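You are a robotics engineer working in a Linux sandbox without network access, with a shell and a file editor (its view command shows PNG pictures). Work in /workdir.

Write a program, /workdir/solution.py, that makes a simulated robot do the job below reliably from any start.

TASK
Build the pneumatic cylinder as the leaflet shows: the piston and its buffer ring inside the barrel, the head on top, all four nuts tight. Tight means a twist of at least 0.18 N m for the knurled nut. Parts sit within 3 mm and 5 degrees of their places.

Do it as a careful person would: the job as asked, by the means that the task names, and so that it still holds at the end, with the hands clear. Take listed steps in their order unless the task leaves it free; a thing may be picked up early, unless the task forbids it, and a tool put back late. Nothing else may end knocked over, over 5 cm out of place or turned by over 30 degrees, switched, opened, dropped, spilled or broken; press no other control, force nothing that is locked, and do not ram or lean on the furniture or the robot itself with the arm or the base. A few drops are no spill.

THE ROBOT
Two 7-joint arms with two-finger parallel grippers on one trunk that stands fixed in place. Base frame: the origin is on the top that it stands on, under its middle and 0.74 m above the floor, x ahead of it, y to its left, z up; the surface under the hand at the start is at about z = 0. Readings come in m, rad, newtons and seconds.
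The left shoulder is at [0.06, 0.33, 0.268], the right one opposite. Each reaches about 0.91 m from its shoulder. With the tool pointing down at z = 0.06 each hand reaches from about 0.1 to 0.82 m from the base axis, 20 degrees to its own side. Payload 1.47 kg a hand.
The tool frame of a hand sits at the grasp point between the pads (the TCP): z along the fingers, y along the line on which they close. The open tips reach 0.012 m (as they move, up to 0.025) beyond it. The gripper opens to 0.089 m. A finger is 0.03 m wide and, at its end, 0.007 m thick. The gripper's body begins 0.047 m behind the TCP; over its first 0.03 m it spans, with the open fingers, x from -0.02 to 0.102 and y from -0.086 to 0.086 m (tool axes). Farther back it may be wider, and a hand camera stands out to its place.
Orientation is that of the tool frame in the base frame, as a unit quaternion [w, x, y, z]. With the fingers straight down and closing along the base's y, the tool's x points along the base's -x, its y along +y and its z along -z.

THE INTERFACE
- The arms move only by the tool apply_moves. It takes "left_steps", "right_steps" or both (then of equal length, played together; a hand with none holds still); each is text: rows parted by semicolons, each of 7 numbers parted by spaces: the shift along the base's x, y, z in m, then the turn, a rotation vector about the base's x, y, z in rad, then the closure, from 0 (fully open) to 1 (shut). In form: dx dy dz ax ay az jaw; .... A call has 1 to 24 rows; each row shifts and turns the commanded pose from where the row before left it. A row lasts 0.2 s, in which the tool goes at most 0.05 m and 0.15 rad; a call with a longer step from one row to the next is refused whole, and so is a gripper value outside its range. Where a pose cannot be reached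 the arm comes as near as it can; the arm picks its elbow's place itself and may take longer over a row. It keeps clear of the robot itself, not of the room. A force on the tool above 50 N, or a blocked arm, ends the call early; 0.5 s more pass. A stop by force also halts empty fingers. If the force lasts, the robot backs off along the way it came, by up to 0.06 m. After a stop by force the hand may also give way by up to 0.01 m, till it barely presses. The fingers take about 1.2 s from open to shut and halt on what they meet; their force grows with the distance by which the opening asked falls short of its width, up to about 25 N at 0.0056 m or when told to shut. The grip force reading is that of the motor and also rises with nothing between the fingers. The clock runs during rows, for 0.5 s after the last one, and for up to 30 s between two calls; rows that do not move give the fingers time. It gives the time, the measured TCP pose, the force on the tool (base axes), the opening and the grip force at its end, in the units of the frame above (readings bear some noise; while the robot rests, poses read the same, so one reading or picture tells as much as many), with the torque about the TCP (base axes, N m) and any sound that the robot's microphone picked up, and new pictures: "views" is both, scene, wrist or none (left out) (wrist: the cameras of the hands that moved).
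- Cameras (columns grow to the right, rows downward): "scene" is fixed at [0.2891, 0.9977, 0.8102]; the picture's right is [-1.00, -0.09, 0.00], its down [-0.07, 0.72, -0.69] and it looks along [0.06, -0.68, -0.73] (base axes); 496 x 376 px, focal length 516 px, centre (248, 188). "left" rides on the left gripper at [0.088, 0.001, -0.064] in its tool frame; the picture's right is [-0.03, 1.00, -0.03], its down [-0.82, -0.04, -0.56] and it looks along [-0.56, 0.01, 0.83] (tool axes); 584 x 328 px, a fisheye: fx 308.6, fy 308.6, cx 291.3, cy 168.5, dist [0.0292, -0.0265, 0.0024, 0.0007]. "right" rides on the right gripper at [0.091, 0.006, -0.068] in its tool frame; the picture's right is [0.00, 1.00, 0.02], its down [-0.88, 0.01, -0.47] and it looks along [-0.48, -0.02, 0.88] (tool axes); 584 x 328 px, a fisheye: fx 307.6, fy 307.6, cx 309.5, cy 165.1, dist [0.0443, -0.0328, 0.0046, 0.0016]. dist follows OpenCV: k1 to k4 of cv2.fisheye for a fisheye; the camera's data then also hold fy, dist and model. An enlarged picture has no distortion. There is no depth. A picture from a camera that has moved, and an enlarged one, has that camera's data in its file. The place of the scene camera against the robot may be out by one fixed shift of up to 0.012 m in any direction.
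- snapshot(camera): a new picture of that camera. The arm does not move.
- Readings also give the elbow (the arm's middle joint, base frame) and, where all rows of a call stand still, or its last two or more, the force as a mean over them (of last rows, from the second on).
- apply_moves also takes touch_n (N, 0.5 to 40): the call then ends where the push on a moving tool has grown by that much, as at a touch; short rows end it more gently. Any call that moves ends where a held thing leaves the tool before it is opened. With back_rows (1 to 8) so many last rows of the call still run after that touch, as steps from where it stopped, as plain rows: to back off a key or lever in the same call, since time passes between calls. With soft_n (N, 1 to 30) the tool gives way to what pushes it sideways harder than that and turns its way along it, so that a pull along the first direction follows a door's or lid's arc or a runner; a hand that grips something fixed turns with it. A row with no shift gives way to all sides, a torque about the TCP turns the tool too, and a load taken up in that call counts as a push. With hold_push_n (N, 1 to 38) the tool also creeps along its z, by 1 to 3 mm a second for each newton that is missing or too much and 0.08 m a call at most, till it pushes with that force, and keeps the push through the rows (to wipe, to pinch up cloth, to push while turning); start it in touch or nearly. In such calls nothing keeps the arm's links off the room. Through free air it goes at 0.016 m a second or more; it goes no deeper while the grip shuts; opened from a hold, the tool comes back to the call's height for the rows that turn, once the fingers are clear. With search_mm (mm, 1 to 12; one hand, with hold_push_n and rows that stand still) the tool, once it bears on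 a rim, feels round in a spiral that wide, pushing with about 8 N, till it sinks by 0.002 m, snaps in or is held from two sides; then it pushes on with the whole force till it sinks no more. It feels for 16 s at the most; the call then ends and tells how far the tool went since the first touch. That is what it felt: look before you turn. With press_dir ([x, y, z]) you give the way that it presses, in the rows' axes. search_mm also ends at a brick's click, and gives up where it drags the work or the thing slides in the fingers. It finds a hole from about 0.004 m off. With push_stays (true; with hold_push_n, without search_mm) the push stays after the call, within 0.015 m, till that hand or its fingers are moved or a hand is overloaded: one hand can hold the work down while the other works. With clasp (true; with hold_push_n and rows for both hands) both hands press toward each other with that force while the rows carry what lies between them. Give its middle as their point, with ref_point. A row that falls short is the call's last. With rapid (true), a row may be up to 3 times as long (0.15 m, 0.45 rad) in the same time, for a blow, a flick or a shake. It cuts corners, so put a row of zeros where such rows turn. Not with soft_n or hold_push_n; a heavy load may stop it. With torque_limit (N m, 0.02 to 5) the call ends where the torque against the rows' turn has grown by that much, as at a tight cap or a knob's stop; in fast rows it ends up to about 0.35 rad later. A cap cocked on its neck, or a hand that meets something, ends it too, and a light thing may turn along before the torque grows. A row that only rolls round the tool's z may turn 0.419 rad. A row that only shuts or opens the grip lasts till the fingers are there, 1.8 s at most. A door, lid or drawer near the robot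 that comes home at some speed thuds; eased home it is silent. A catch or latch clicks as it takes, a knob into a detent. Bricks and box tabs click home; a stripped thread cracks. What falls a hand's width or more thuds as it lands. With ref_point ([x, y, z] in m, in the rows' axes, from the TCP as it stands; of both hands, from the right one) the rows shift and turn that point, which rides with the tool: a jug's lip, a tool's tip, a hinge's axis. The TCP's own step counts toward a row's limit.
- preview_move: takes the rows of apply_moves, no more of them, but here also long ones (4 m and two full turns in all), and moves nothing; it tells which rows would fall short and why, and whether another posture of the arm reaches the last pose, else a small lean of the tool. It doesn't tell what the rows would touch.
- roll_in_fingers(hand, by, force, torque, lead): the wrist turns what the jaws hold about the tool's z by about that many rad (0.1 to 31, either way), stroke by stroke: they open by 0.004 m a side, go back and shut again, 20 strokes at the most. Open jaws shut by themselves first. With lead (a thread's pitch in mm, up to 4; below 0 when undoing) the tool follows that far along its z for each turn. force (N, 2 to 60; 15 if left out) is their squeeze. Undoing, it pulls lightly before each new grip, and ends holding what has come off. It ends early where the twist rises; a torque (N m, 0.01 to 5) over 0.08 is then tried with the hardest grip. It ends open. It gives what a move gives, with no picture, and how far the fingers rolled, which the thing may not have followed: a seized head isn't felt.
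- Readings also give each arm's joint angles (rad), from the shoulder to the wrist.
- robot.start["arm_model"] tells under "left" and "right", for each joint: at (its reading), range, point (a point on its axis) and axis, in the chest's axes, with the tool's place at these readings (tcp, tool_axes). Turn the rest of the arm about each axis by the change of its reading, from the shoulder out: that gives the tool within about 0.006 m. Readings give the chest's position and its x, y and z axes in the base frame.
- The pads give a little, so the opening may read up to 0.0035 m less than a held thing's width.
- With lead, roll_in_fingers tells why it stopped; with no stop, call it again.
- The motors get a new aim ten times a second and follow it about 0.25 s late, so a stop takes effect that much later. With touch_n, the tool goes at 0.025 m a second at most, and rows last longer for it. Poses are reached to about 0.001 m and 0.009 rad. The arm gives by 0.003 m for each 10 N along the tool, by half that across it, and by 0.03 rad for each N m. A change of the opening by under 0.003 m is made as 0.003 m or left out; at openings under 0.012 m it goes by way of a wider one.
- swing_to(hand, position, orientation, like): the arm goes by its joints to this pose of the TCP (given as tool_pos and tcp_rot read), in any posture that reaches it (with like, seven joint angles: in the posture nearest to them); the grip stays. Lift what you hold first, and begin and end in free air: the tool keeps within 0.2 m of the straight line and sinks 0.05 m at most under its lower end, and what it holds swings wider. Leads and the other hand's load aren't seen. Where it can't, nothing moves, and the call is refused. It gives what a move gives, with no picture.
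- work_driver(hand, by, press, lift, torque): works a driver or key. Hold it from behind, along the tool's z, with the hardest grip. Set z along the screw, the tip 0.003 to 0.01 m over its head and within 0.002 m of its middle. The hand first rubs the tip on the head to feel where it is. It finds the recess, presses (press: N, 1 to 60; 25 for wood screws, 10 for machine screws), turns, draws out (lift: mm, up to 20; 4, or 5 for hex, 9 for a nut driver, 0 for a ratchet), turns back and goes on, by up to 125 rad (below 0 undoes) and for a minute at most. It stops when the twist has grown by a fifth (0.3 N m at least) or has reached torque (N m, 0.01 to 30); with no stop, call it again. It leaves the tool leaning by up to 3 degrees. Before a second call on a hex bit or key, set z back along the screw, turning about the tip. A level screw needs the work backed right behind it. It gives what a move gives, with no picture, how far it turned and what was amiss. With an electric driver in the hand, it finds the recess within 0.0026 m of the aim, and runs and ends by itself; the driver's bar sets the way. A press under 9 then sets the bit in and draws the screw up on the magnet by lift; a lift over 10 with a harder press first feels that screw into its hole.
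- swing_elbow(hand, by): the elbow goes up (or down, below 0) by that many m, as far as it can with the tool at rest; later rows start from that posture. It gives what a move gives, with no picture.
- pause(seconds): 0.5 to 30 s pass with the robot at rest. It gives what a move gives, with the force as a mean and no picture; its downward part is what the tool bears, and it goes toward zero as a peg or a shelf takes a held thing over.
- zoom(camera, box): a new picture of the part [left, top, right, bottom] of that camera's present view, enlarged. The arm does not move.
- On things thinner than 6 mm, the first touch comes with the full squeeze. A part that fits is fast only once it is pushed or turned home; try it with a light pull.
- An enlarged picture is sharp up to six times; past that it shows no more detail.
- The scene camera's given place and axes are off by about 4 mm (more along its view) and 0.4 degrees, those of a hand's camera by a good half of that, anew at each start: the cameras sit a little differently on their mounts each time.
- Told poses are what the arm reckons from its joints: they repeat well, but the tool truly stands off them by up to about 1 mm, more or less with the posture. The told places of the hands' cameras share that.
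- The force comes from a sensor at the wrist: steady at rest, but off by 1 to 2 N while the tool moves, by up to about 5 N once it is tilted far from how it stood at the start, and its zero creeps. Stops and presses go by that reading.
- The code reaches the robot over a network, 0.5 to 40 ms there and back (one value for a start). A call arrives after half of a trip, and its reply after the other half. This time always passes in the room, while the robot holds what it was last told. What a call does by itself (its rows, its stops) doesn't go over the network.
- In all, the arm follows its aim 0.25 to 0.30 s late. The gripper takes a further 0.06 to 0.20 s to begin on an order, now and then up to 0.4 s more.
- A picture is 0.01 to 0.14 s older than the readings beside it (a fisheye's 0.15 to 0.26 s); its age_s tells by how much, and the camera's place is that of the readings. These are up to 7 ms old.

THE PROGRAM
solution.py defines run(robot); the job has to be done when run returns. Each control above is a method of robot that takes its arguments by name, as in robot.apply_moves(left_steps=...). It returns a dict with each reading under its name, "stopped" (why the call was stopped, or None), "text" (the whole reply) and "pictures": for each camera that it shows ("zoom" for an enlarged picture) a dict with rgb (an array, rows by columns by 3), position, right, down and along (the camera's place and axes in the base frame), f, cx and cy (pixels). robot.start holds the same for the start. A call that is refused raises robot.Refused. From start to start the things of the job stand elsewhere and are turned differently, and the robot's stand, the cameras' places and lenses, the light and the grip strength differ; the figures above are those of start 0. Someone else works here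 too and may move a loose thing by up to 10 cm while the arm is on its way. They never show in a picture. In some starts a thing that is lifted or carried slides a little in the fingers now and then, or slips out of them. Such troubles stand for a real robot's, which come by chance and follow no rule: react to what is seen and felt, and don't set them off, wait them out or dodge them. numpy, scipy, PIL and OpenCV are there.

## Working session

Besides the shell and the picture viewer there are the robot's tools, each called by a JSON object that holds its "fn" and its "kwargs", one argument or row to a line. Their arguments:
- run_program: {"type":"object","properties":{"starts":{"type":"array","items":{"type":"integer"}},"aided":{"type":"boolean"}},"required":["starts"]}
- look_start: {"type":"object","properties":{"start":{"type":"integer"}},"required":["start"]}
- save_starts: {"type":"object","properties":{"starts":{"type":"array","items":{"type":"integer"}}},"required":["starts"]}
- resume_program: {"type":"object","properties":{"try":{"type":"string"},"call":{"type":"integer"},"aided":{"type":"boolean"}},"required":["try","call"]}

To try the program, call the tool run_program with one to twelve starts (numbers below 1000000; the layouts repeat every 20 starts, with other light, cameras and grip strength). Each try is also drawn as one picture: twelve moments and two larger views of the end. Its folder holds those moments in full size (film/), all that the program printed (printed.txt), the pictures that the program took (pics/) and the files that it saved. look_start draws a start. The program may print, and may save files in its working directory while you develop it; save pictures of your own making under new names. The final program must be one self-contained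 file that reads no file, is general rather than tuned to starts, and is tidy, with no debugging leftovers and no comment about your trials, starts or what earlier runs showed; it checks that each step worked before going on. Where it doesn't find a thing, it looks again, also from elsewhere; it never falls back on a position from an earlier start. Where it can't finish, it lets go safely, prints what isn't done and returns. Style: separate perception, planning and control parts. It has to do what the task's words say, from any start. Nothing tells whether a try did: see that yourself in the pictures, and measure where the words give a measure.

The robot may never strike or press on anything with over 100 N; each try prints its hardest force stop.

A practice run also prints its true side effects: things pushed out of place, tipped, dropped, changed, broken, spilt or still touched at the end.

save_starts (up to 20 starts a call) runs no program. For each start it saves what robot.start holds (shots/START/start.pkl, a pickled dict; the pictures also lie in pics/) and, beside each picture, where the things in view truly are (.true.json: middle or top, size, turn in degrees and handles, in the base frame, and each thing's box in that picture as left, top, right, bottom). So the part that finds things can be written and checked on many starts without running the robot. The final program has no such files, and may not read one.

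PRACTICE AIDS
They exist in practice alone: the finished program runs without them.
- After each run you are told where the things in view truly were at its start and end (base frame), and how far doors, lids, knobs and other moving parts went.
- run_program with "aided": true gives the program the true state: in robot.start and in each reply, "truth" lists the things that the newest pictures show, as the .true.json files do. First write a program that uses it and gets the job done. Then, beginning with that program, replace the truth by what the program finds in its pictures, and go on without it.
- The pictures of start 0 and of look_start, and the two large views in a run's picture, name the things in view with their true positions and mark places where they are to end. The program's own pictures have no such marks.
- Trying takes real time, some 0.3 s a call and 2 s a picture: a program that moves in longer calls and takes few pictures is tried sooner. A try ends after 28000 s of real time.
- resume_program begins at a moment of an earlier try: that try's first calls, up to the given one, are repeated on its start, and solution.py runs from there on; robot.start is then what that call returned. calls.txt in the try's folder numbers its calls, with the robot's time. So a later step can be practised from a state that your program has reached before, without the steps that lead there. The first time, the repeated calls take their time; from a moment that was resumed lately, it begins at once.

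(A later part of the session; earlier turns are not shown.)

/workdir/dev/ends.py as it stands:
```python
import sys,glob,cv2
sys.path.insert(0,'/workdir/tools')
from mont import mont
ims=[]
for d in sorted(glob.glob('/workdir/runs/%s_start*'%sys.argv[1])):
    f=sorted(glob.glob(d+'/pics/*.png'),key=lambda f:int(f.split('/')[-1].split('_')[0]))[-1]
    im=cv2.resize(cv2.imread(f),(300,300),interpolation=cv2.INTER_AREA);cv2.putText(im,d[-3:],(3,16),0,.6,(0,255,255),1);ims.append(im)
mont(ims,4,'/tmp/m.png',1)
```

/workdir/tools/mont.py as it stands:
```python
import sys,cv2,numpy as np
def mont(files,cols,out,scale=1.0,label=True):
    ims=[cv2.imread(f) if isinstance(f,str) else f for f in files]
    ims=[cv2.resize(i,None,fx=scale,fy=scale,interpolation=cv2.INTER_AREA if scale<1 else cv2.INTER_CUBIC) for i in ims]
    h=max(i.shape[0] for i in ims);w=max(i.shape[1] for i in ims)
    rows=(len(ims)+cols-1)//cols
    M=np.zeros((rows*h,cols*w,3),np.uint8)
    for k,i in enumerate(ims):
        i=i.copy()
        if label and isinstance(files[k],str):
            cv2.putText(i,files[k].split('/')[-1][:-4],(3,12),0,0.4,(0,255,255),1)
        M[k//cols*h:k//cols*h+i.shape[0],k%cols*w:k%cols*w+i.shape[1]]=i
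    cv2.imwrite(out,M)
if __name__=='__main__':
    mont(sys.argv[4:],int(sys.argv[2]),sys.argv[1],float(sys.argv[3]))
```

{"fn": "run_program", "kwargs": {
  "starts": [404,405,406,407,408,409,410,411,412,413]
}}

```text
start 404: the program ran to its end; ended at 1030 s after 566 calls; force stops 0; side effects: none; picture: runs/040_start404/film.png
truly, at the start (base frame, m): cylinder base middle [0.134, -0.197, 0.046], turned -38.0 degrees; cylinder barrel middle [0.458, -0.365, 0.025], turned -141.0 degrees; piston middle [0.106, 0.112, 0.042], turned 29.0 degrees; buffer ring middle [0.321, 0.118, -0.002], turned -71.0 degrees; cylinder head middle [0.382, 0.208, 0.006], turned -58.0 degrees; knurled nut middle [0.347, -0.067, 0.003], turned 152.0 degrees; knurled nut middle [0.296, -0.321, 0.003], turned 5.0 degrees; knurled nut middle [0.308, -0.166, 0.003], turned -123.0 degrees; knurled nut middle [0.319, -0.236, 0.003], turned 50.0 degrees; cylinder leaflet middle [0.544, -0.058, 0.117], turned -94.0 degrees
truly, at the end (base frame, m): cylinder base middle [0.213, -0.005, 0.046], turned -50.0 degrees; cylinder barrel middle [0.22, 0.001, 0.047], turned -95.0 degrees; piston middle [0.22, 0.001, 0.07], turned 60.0 degrees; buffer ring middle [0.22, 0.001, 0.041], turned -33.0 degrees; cylinder head middle [0.22, 0.001, 0.092], turned -50.0 degrees; knurled nut middle [0.182, 0.005, 0.106], turned -94.0 degrees; knurled nut middle [0.224, 0.039, 0.106], turned 164.0 degrees; knurled nut middle [0.217, -0.037, 0.106], turned -16.0 degrees; knurled nut middle [0.258, -0.002, 0.106], turned 167.0 degrees
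Trying again: the base slipped out of the fingers.
Trying again: the nut is not where it was.
The cylinder is built and all four nuts are tight.

start 405: the program ran to its end; ended at 987 s after 510 calls; force stops 0; side effects: none; picture: runs/040_start405/film.png
truly, at the start (base frame, m): cylinder base middle [0.19, 0.15, 0.052], turned 41.0 degrees; cylinder barrel middle [0.329, 0.16, 0.03], turned -110.0 degrees; piston middle [0.202, 0.01, 0.048], turned -5.0 degrees; buffer ring middle [0.327, -0.018, 0.0], turned 180.0 degrees; cylinder head middle [0.342, 0.352, 0.009], turned -168.0 degrees; knurled nut middle [0.273, -0.043, 0.006], turned -146.0 degrees; knurled nut middle [0.284, -0.269, 0.006], turned -95.0 degrees; knurled nut middle [0.459, -0.17, 0.006], turned 159.0 degrees; knurled nut middle [0.432, -0.035, 0.006], turned -61.0 degrees; cylinder leaflet middle [0.591, 0.004, 0.117], turned -90.0 degrees
truly, at the end (base frame, m): cylinder base middle [0.351, -0.158, 0.052], turned 128.0 degrees; cylinder barrel middle [0.343, -0.164, 0.053], turned -130.0 degrees; piston middle [0.343, -0.164, 0.078], turned 18.0 degrees; buffer ring middle [0.343, -0.164, 0.047], turned -177.0 degrees; cylinder head middle [0.344, -0.164, 0.102], turned -141.0 degrees; knurled nut middle [0.303, -0.159, 0.117], turned 139.0 degrees; knurled nut middle [0.384, -0.169, 0.117], turned 178.0 degrees; knurled nut middle [0.349, -0.123, 0.117], turned -19.0 degrees; knurled nut middle [0.339, -0.204, 0.117], turned 164.0 degrees
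The cylinder is built and all four nuts are tight.

start 406: the program ran to its end; ended at 964 s after 514 calls; force stops 0; side effects: none; picture: runs/040_start406/film.png
truly, at the start (base frame, m): cylinder base middle [0.192, 0.199, 0.054], turned 135.0 degrees; cylinder barrel middle [0.287, 0.03, 0.032], turned -177.0 degrees; piston middle [0.17, 0.043, 0.05], turned 109.0 degrees; buffer ring middle [0.365, 0.35, 0.001], turned 66.0 degrees; cylinder head middle [0.417, 0.232, 0.011], turned 95.0 degrees; knurled nut middle [0.035, -0.08, 0.007], turned -30.0 degrees; knurled nut middle [0.198, -0.18, 0.007], turned 87.0 degrees; knurled nut middle [0.192, 0.095, 0.007], turned 100.0 degrees; knurled nut middle [0.093, -0.039, 0.007], turned 57.0 degrees; cylinder leaflet middle [0.491, -0.042, 0.134], turned -136.0 degrees
truly, at the end (base frame, m): cylinder base middle [0.29, 0.158, 0.054], turned 80.0 degrees; cylinder barrel middle [0.28, 0.159, 0.055], turned -127.0 degrees; piston middle [0.28, 0.159, 0.08], turned 175.0 degrees; buffer ring middle [0.28, 0.159, 0.049], turned 58.0 degrees; cylinder head middle [0.281, 0.159, 0.105], turned 80.0 degrees; knurled nut middle [0.314, 0.183, 0.12], turned -81.0 degrees; knurled nut middle [0.256, 0.193, 0.12], turned -131.0 degrees; knurled nut middle [0.246, 0.136, 0.12], turned -70.0 degrees; knurled nut middle [0.303, 0.125, 0.12], turned -81.0 degrees
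The cylinder is built and all four nuts are tight.

start 407: the program ran to its end; ended at 912 s after 480 calls; force stops 0; side effects: none; picture: runs/040_start407/film.png
truly, at the start (base frame, m): cylinder base middle [0.432, -0.165, 0.055], turned 88.0 degrees; cylinder barrel middle [0.112, 0.084, 0.034], turned 33.0 degrees; piston middle [0.342, -0.095, 0.052], turned 123.0 degrees; buffer ring middle [0.141, -0.205, 0.006], turned 151.0 degrees; cylinder head middle [0.21, -0.059, 0.014], turned 140.0 degrees; knurled nut middle [0.301, -0.39, 0.011], turned 168.0 degrees; knurled nut middle [0.279, -0.318, 0.011], turned -29.0 degrees; knurled nut middle [0.422, -0.368, 0.011], turned -79.0 degrees; knurled nut middle [0.356, -0.265, 0.011], turned -40.0 degrees; cylinder leaflet middle [0.599, -0.021, 0.122], turned -42.0 degrees
truly, at the end (base frame, m): cylinder base middle [0.29, 0.121, 0.055], turned 67.0 degrees; cylinder barrel middle [0.281, 0.125, 0.057], turned 39.0 degrees; piston middle [0.282, 0.125, 0.08], turned 143.0 degrees; buffer ring middle [0.282, 0.125, 0.051], turned 168.0 degrees; cylinder head middle [0.282, 0.124, 0.103], turned 156.0 degrees; knurled nut middle [0.296, 0.089, 0.118], turned 40.0 degrees; knurled nut middle [0.318, 0.139, 0.118], turned 166.0 degrees; knurled nut middle [0.245, 0.11, 0.118], turned 164.0 degrees; knurled nut middle [0.267, 0.161, 0.118], turned -175.0 degrees
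The cylinder is built and all four nuts are tight.

start 408: the program ran to its end; ended at 1219 s after 616 calls; force stops 0; side effects: none; picture: runs/040_start408/film.png
truly, at the start (base frame, m): cylinder base middle [0.163, -0.179, 0.047], turned 38.0 degrees; cylinder barrel middle [0.19, -0.061, 0.027], turned 13.0 degrees; piston middle [0.304, -0.267, 0.043], turned 177.0 degrees; buffer ring middle [0.268, 0.044, 0.0], turned 104.0 degrees; cylinder head middle [0.292, 0.182, 0.008], turned 146.0 degrees; knurled nut middle [0.269, -0.351, 0.005], turned 175.0 degrees; knurled nut middle [0.22, -0.354, 0.005], turned -63.0 degrees; knurled nut middle [0.43, -0.177, 0.005], turned -53.0 degrees; knurled nut middle [0.397, -0.473, 0.005], turned 157.0 degrees; cylinder leaflet middle [0.571, -0.106, 0.119], turned -92.0 degrees
truly, at the end (base frame, m): cylinder base middle [0.352, -0.076, 0.047], turned 106.0 degrees; cylinder barrel middle [0.343, -0.078, 0.048], turned 56.0 degrees; piston middle [0.343, -0.078, 0.07], turned 176.0 degrees; buffer ring middle [0.343, -0.078, 0.042], turned 131.0 degrees; cylinder head middle [0.343, -0.078, 0.091], turned 105.0 degrees; knurled nut middle [0.376, -0.096, 0.105], turned 40.0 degrees; knurled nut middle [0.361, -0.046, 0.105], turned -108.0 degrees; knurled nut middle [0.326, -0.11, 0.105], turned -127.0 degrees; knurled nut middle [0.312, -0.061, 0.105], turned 167.0 degrees
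The cylinder is built and all four nuts are tight.

start 409: the program ran to its end; ended at 1492 s after 788 calls; force stops 0; side effects: none; picture: runs/040_start409/film.png
truly, at the start (base frame, m): cylinder base middle [0.214, 0.039, 0.05], turned 84.0 degrees; cylinder barrel middle [0.275, -0.426, 0.028], turned -6.0 degrees; piston middle [0.188, -0.056, 0.046], turned -153.0 degrees; buffer ring middle [0.318, 0.036, -0.001], turned -157.0 degrees; cylinder head middle [0.271, 0.284, 0.008], turned 40.0 degrees; knurled nut middle [0.322, -0.147, 0.004], turned 167.0 degrees; knurled nut middle [0.228, -0.222, 0.004], turned 141.0 degrees; knurled nut middle [0.262, -0.173, 0.004], turned 4.0 degrees; knurled nut middle [0.289, -0.106, 0.004], turned -2.0 degrees; cylinder leaflet middle [0.513, 0.023, 0.115], turned -87.0 degrees
truly, at the end (base frame, m): cylinder base middle [0.25, 0.005, 0.05], turned 117.0 degrees; cylinder barrel middle [0.242, 0.0, 0.051], turned 144.0 degrees; piston middle [0.242, 0.0, 0.075], turned -96.0 degrees; buffer ring middle [0.242, 0.001, 0.045], turned -99.0 degrees; cylinder head middle [0.242, 0.0, 0.098], turned 117.0 degrees; knurled nut middle [0.254, 0.039, 0.113], turned -11.0 degrees; knurled nut middle [0.28, -0.012, 0.113], turned -127.0 degrees; knurled nut middle [0.229, -0.037, 0.113], turned 40.0 degrees; knurled nut middle [0.204, 0.013, 0.113], turned -142.0 degrees
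Trying again: the ring is not where it was.
Trying again: the nut slipped out of the fingers.
Trying again: the nut slipped out of the fingers.
Trying again: the nut slipped out of the fingers.
The cylinder is built and all four nuts are tight.

start 410: the program ran to its end; ended at 918 s after 488 calls; force stops 0; side effects: none; picture: runs/040_start410/film.png
truly, at the start (base frame, m): cylinder base middle [0.363, 0.129, 0.055], turned -56.0 degrees; cylinder barrel middle [0.493, 0.201, 0.032], turned 34.0 degrees; piston middle [0.434, 0.38, 0.051], turned 91.0 degrees; buffer ring middle [0.351, 0.33, 0.002], turned -146.0 degrees; cylinder head middle [0.585, 0.358, 0.011], turned 117.0 degrees; knurled nut middle [0.217, -0.008, 0.008], turned 178.0 degrees; knurled nut middle [0.136, 0.243, 0.008], turned -78.0 degrees; knurled nut middle [0.26, 0.126, 0.008], turned 55.0 degrees; knurled nut middle [0.221, 0.19, 0.008], turned -176.0 degrees; cylinder leaflet middle [0.548, -0.005, 0.134], turned -139.0 degrees
truly, at the end (base frame, m): cylinder base middle [0.369, 0.143, 0.055], turned -93.0 degrees; cylinder barrel middle [0.379, 0.142, 0.056], turned 43.0 degrees; piston middle [0.379, 0.142, 0.081], turned 75.0 degrees; buffer ring middle [0.38, 0.141, 0.05], turned -148.0 degrees; cylinder head middle [0.379, 0.142, 0.105], turned 87.0 degrees; knurled nut middle [0.351, 0.173, 0.12], turned -1.0 degrees; knurled nut middle [0.409, 0.17, 0.12], turned 49.0 degrees; knurled nut middle [0.348, 0.115, 0.12], turned -138.0 degrees; knurled nut middle [0.406, 0.112, 0.12], turned -115.0 degrees
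The cylinder is built and all four nuts are tight.

start 411: the program ran to its end; ended at 1138 s after 593 calls; force stops 0; side effects: none; picture: runs/040_start411/film.png
truly, at the start (base frame, m): cylinder base middle [0.343, 0.133, 0.055], turned -140.0 degrees; cylinder barrel middle [0.404, 0.606, 0.034], turned -165.0 degrees; piston middle [0.057, 0.138, 0.052], turned -36.0 degrees; buffer ring middle [0.504, 0.299, 0.006], turned -139.0 degrees; cylinder head middle [0.252, 0.401, 0.014], turned -170.0 degrees; knurled nut middle [0.195, 0.277, 0.011], turned -145.0 degrees; knurled nut middle [0.273, 0.158, 0.011], turned 66.0 degrees; knurled nut middle [0.174, 0.016, 0.011], turned -164.0 degrees; knurled nut middle [0.261, 0.238, 0.011], turned 34.0 degrees; cylinder leaflet middle [0.623, 0.105, 0.124], turned -127.0 degrees
truly, at the end (base frame, m): cylinder base middle [0.292, 0.023, 0.055], turned -109.0 degrees; cylinder barrel middle [0.301, 0.019, 0.057], turned -139.0 degrees; piston middle [0.301, 0.02, 0.08], turned 38.0 degrees; buffer ring middle [0.301, 0.02, 0.051], turned -150.0 degrees; cylinder head middle [0.301, 0.019, 0.103], turned 161.0 degrees; knurled nut middle [0.336, 0.037, 0.118], turned 150.0 degrees; knurled nut middle [0.266, 0.002, 0.118], turned -10.0 degrees; knurled nut middle [0.284, 0.055, 0.118], turned 31.0 degrees; knurled nut middle [0.318, -0.015, 0.118], turned -41.0 degrees
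The cylinder is built and all four nuts are tight.

start 412: the program ran to its end; ended at 1076 s after 556 calls; force stops 0; side effects: none; picture: runs/040_start412/film.png
truly, at the start (base frame, m): cylinder base middle [0.363, 0.22, 0.054], turned -66.0 degrees; cylinder barrel middle [0.475, 0.385, 0.033], turned 67.0 degrees; piston middle [0.207, 0.129, 0.05], turned -48.0 degrees; buffer ring middle [0.338, 0.082, 0.004], turned -44.0 degrees; cylinder head middle [0.578, 0.353, 0.013], turned -124.0 degrees; knurled nut middle [0.322, 0.329, 0.01], turned -138.0 degrees; knurled nut middle [0.237, 0.261, 0.01], turned -168.0 degrees; knurled nut middle [0.232, -0.216, 0.01], turned -105.0 degrees; knurled nut middle [0.256, -0.001, 0.01], turned 108.0 degrees; cylinder leaflet middle [0.469, -0.016, 0.125], turned -135.0 degrees
truly, at the end (base frame, m): cylinder base middle [0.314, 0.172, 0.054], turned -105.0 degrees; cylinder barrel middle [0.323, 0.17, 0.055], turned 49.0 degrees; piston middle [0.323, 0.17, 0.078], turned 13.0 degrees; buffer ring middle [0.323, 0.17, 0.049], turned -63.0 degrees; cylinder head middle [0.323, 0.17, 0.101], turned -105.0 degrees; knurled nut middle [0.303, 0.203, 0.115], turned 41.0 degrees; knurled nut middle [0.356, 0.189, 0.115], turned 42.0 degrees; knurled nut middle [0.342, 0.136, 0.115], turned 152.0 degrees; knurled nut middle [0.289, 0.15, 0.115], turned -79.0 degrees
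Trying again: the ring is not where it was.
Trying again: the base slipped out of the fingers.
The cylinder is built and all four nuts are tight.

start 413: the program ran to its end; ended at 899 s after 480 calls; force stops 0; side effects: none; picture: runs/040_start413/film.png
truly, at the start (base frame, m): cylinder base middle [0.357, -0.109, 0.055], turned 114.0 degrees; cylinder barrel middle [0.136, 0.117, 0.033], turned 56.0 degrees; piston middle [0.482, -0.274, 0.052], turned -145.0 degrees; buffer ring middle [0.368, -0.004, 0.004], turned 134.0 degrees; cylinder head middle [0.187, 0.004, 0.013], turned 70.0 degrees; knurled nut middle [0.291, -0.317, 0.01], turned 130.0 degrees; knurled nut middle [0.39, -0.197, 0.01], turned 129.0 degrees; knurled nut middle [0.57, -0.306, 0.01], turned -23.0 degrees; knurled nut middle [0.367, -0.328, 0.01], turned -175.0 degrees; cylinder leaflet middle [0.58, 0.004, 0.12], turned -47.0 degrees
truly, at the end (base frame, m): cylinder base middle [0.288, -0.134, 0.055], turned 111.0 degrees; cylinder barrel middle [0.279, -0.138, 0.057], turned 91.0 degrees; piston middle [0.28, -0.137, 0.081], turned -125.0 degrees; buffer ring middle [0.28, -0.137, 0.05], turned 168.0 degrees; cylinder head middle [0.279, -0.137, 0.105], turned 110.0 degrees; knurled nut middle [0.316, -0.154, 0.12], turned -37.0 degrees; knurled nut middle [0.296, -0.1, 0.12], turned -74.0 degrees; knurled nut middle [0.262, -0.174, 0.12], turned 165.0 degrees; knurled nut middle [0.242, -0.121, 0.12], turned 9.0 degrees
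The cylinder is built and all four nuts are tight.
```

```bash
cd /workdir && wc -l solution.py && python -c "import ast;ast.parse(open('solution.py').read());print('ok')" && python dev/ends.py 040; ls -la /tmp/m.png; grep -n "open(\|truth\|imwrite\|pickle" solution.py | head
```

```text
2138 solution.py
ok
-rw-r--r-- 1 agent agent 1210037 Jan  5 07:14 /tmp/m.png
```

View /tmp/m.png

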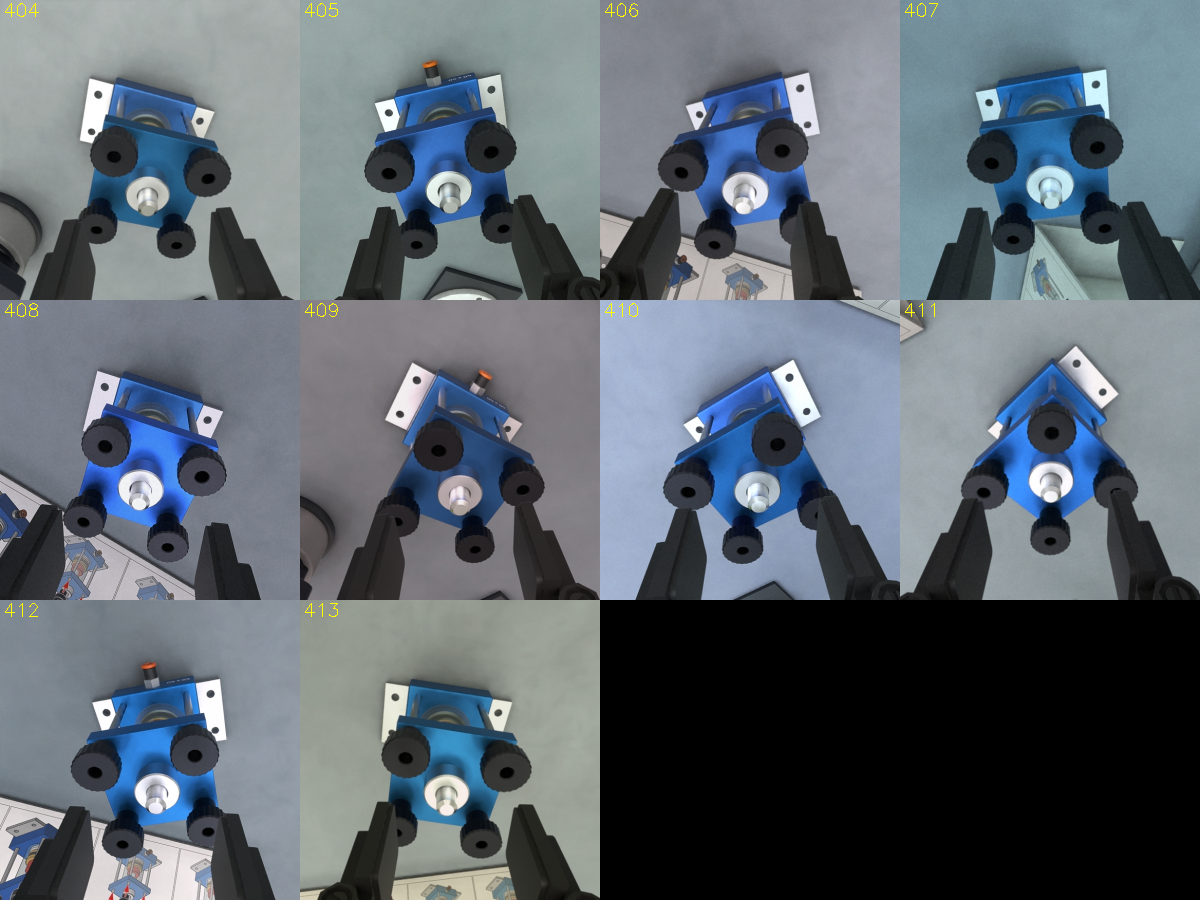

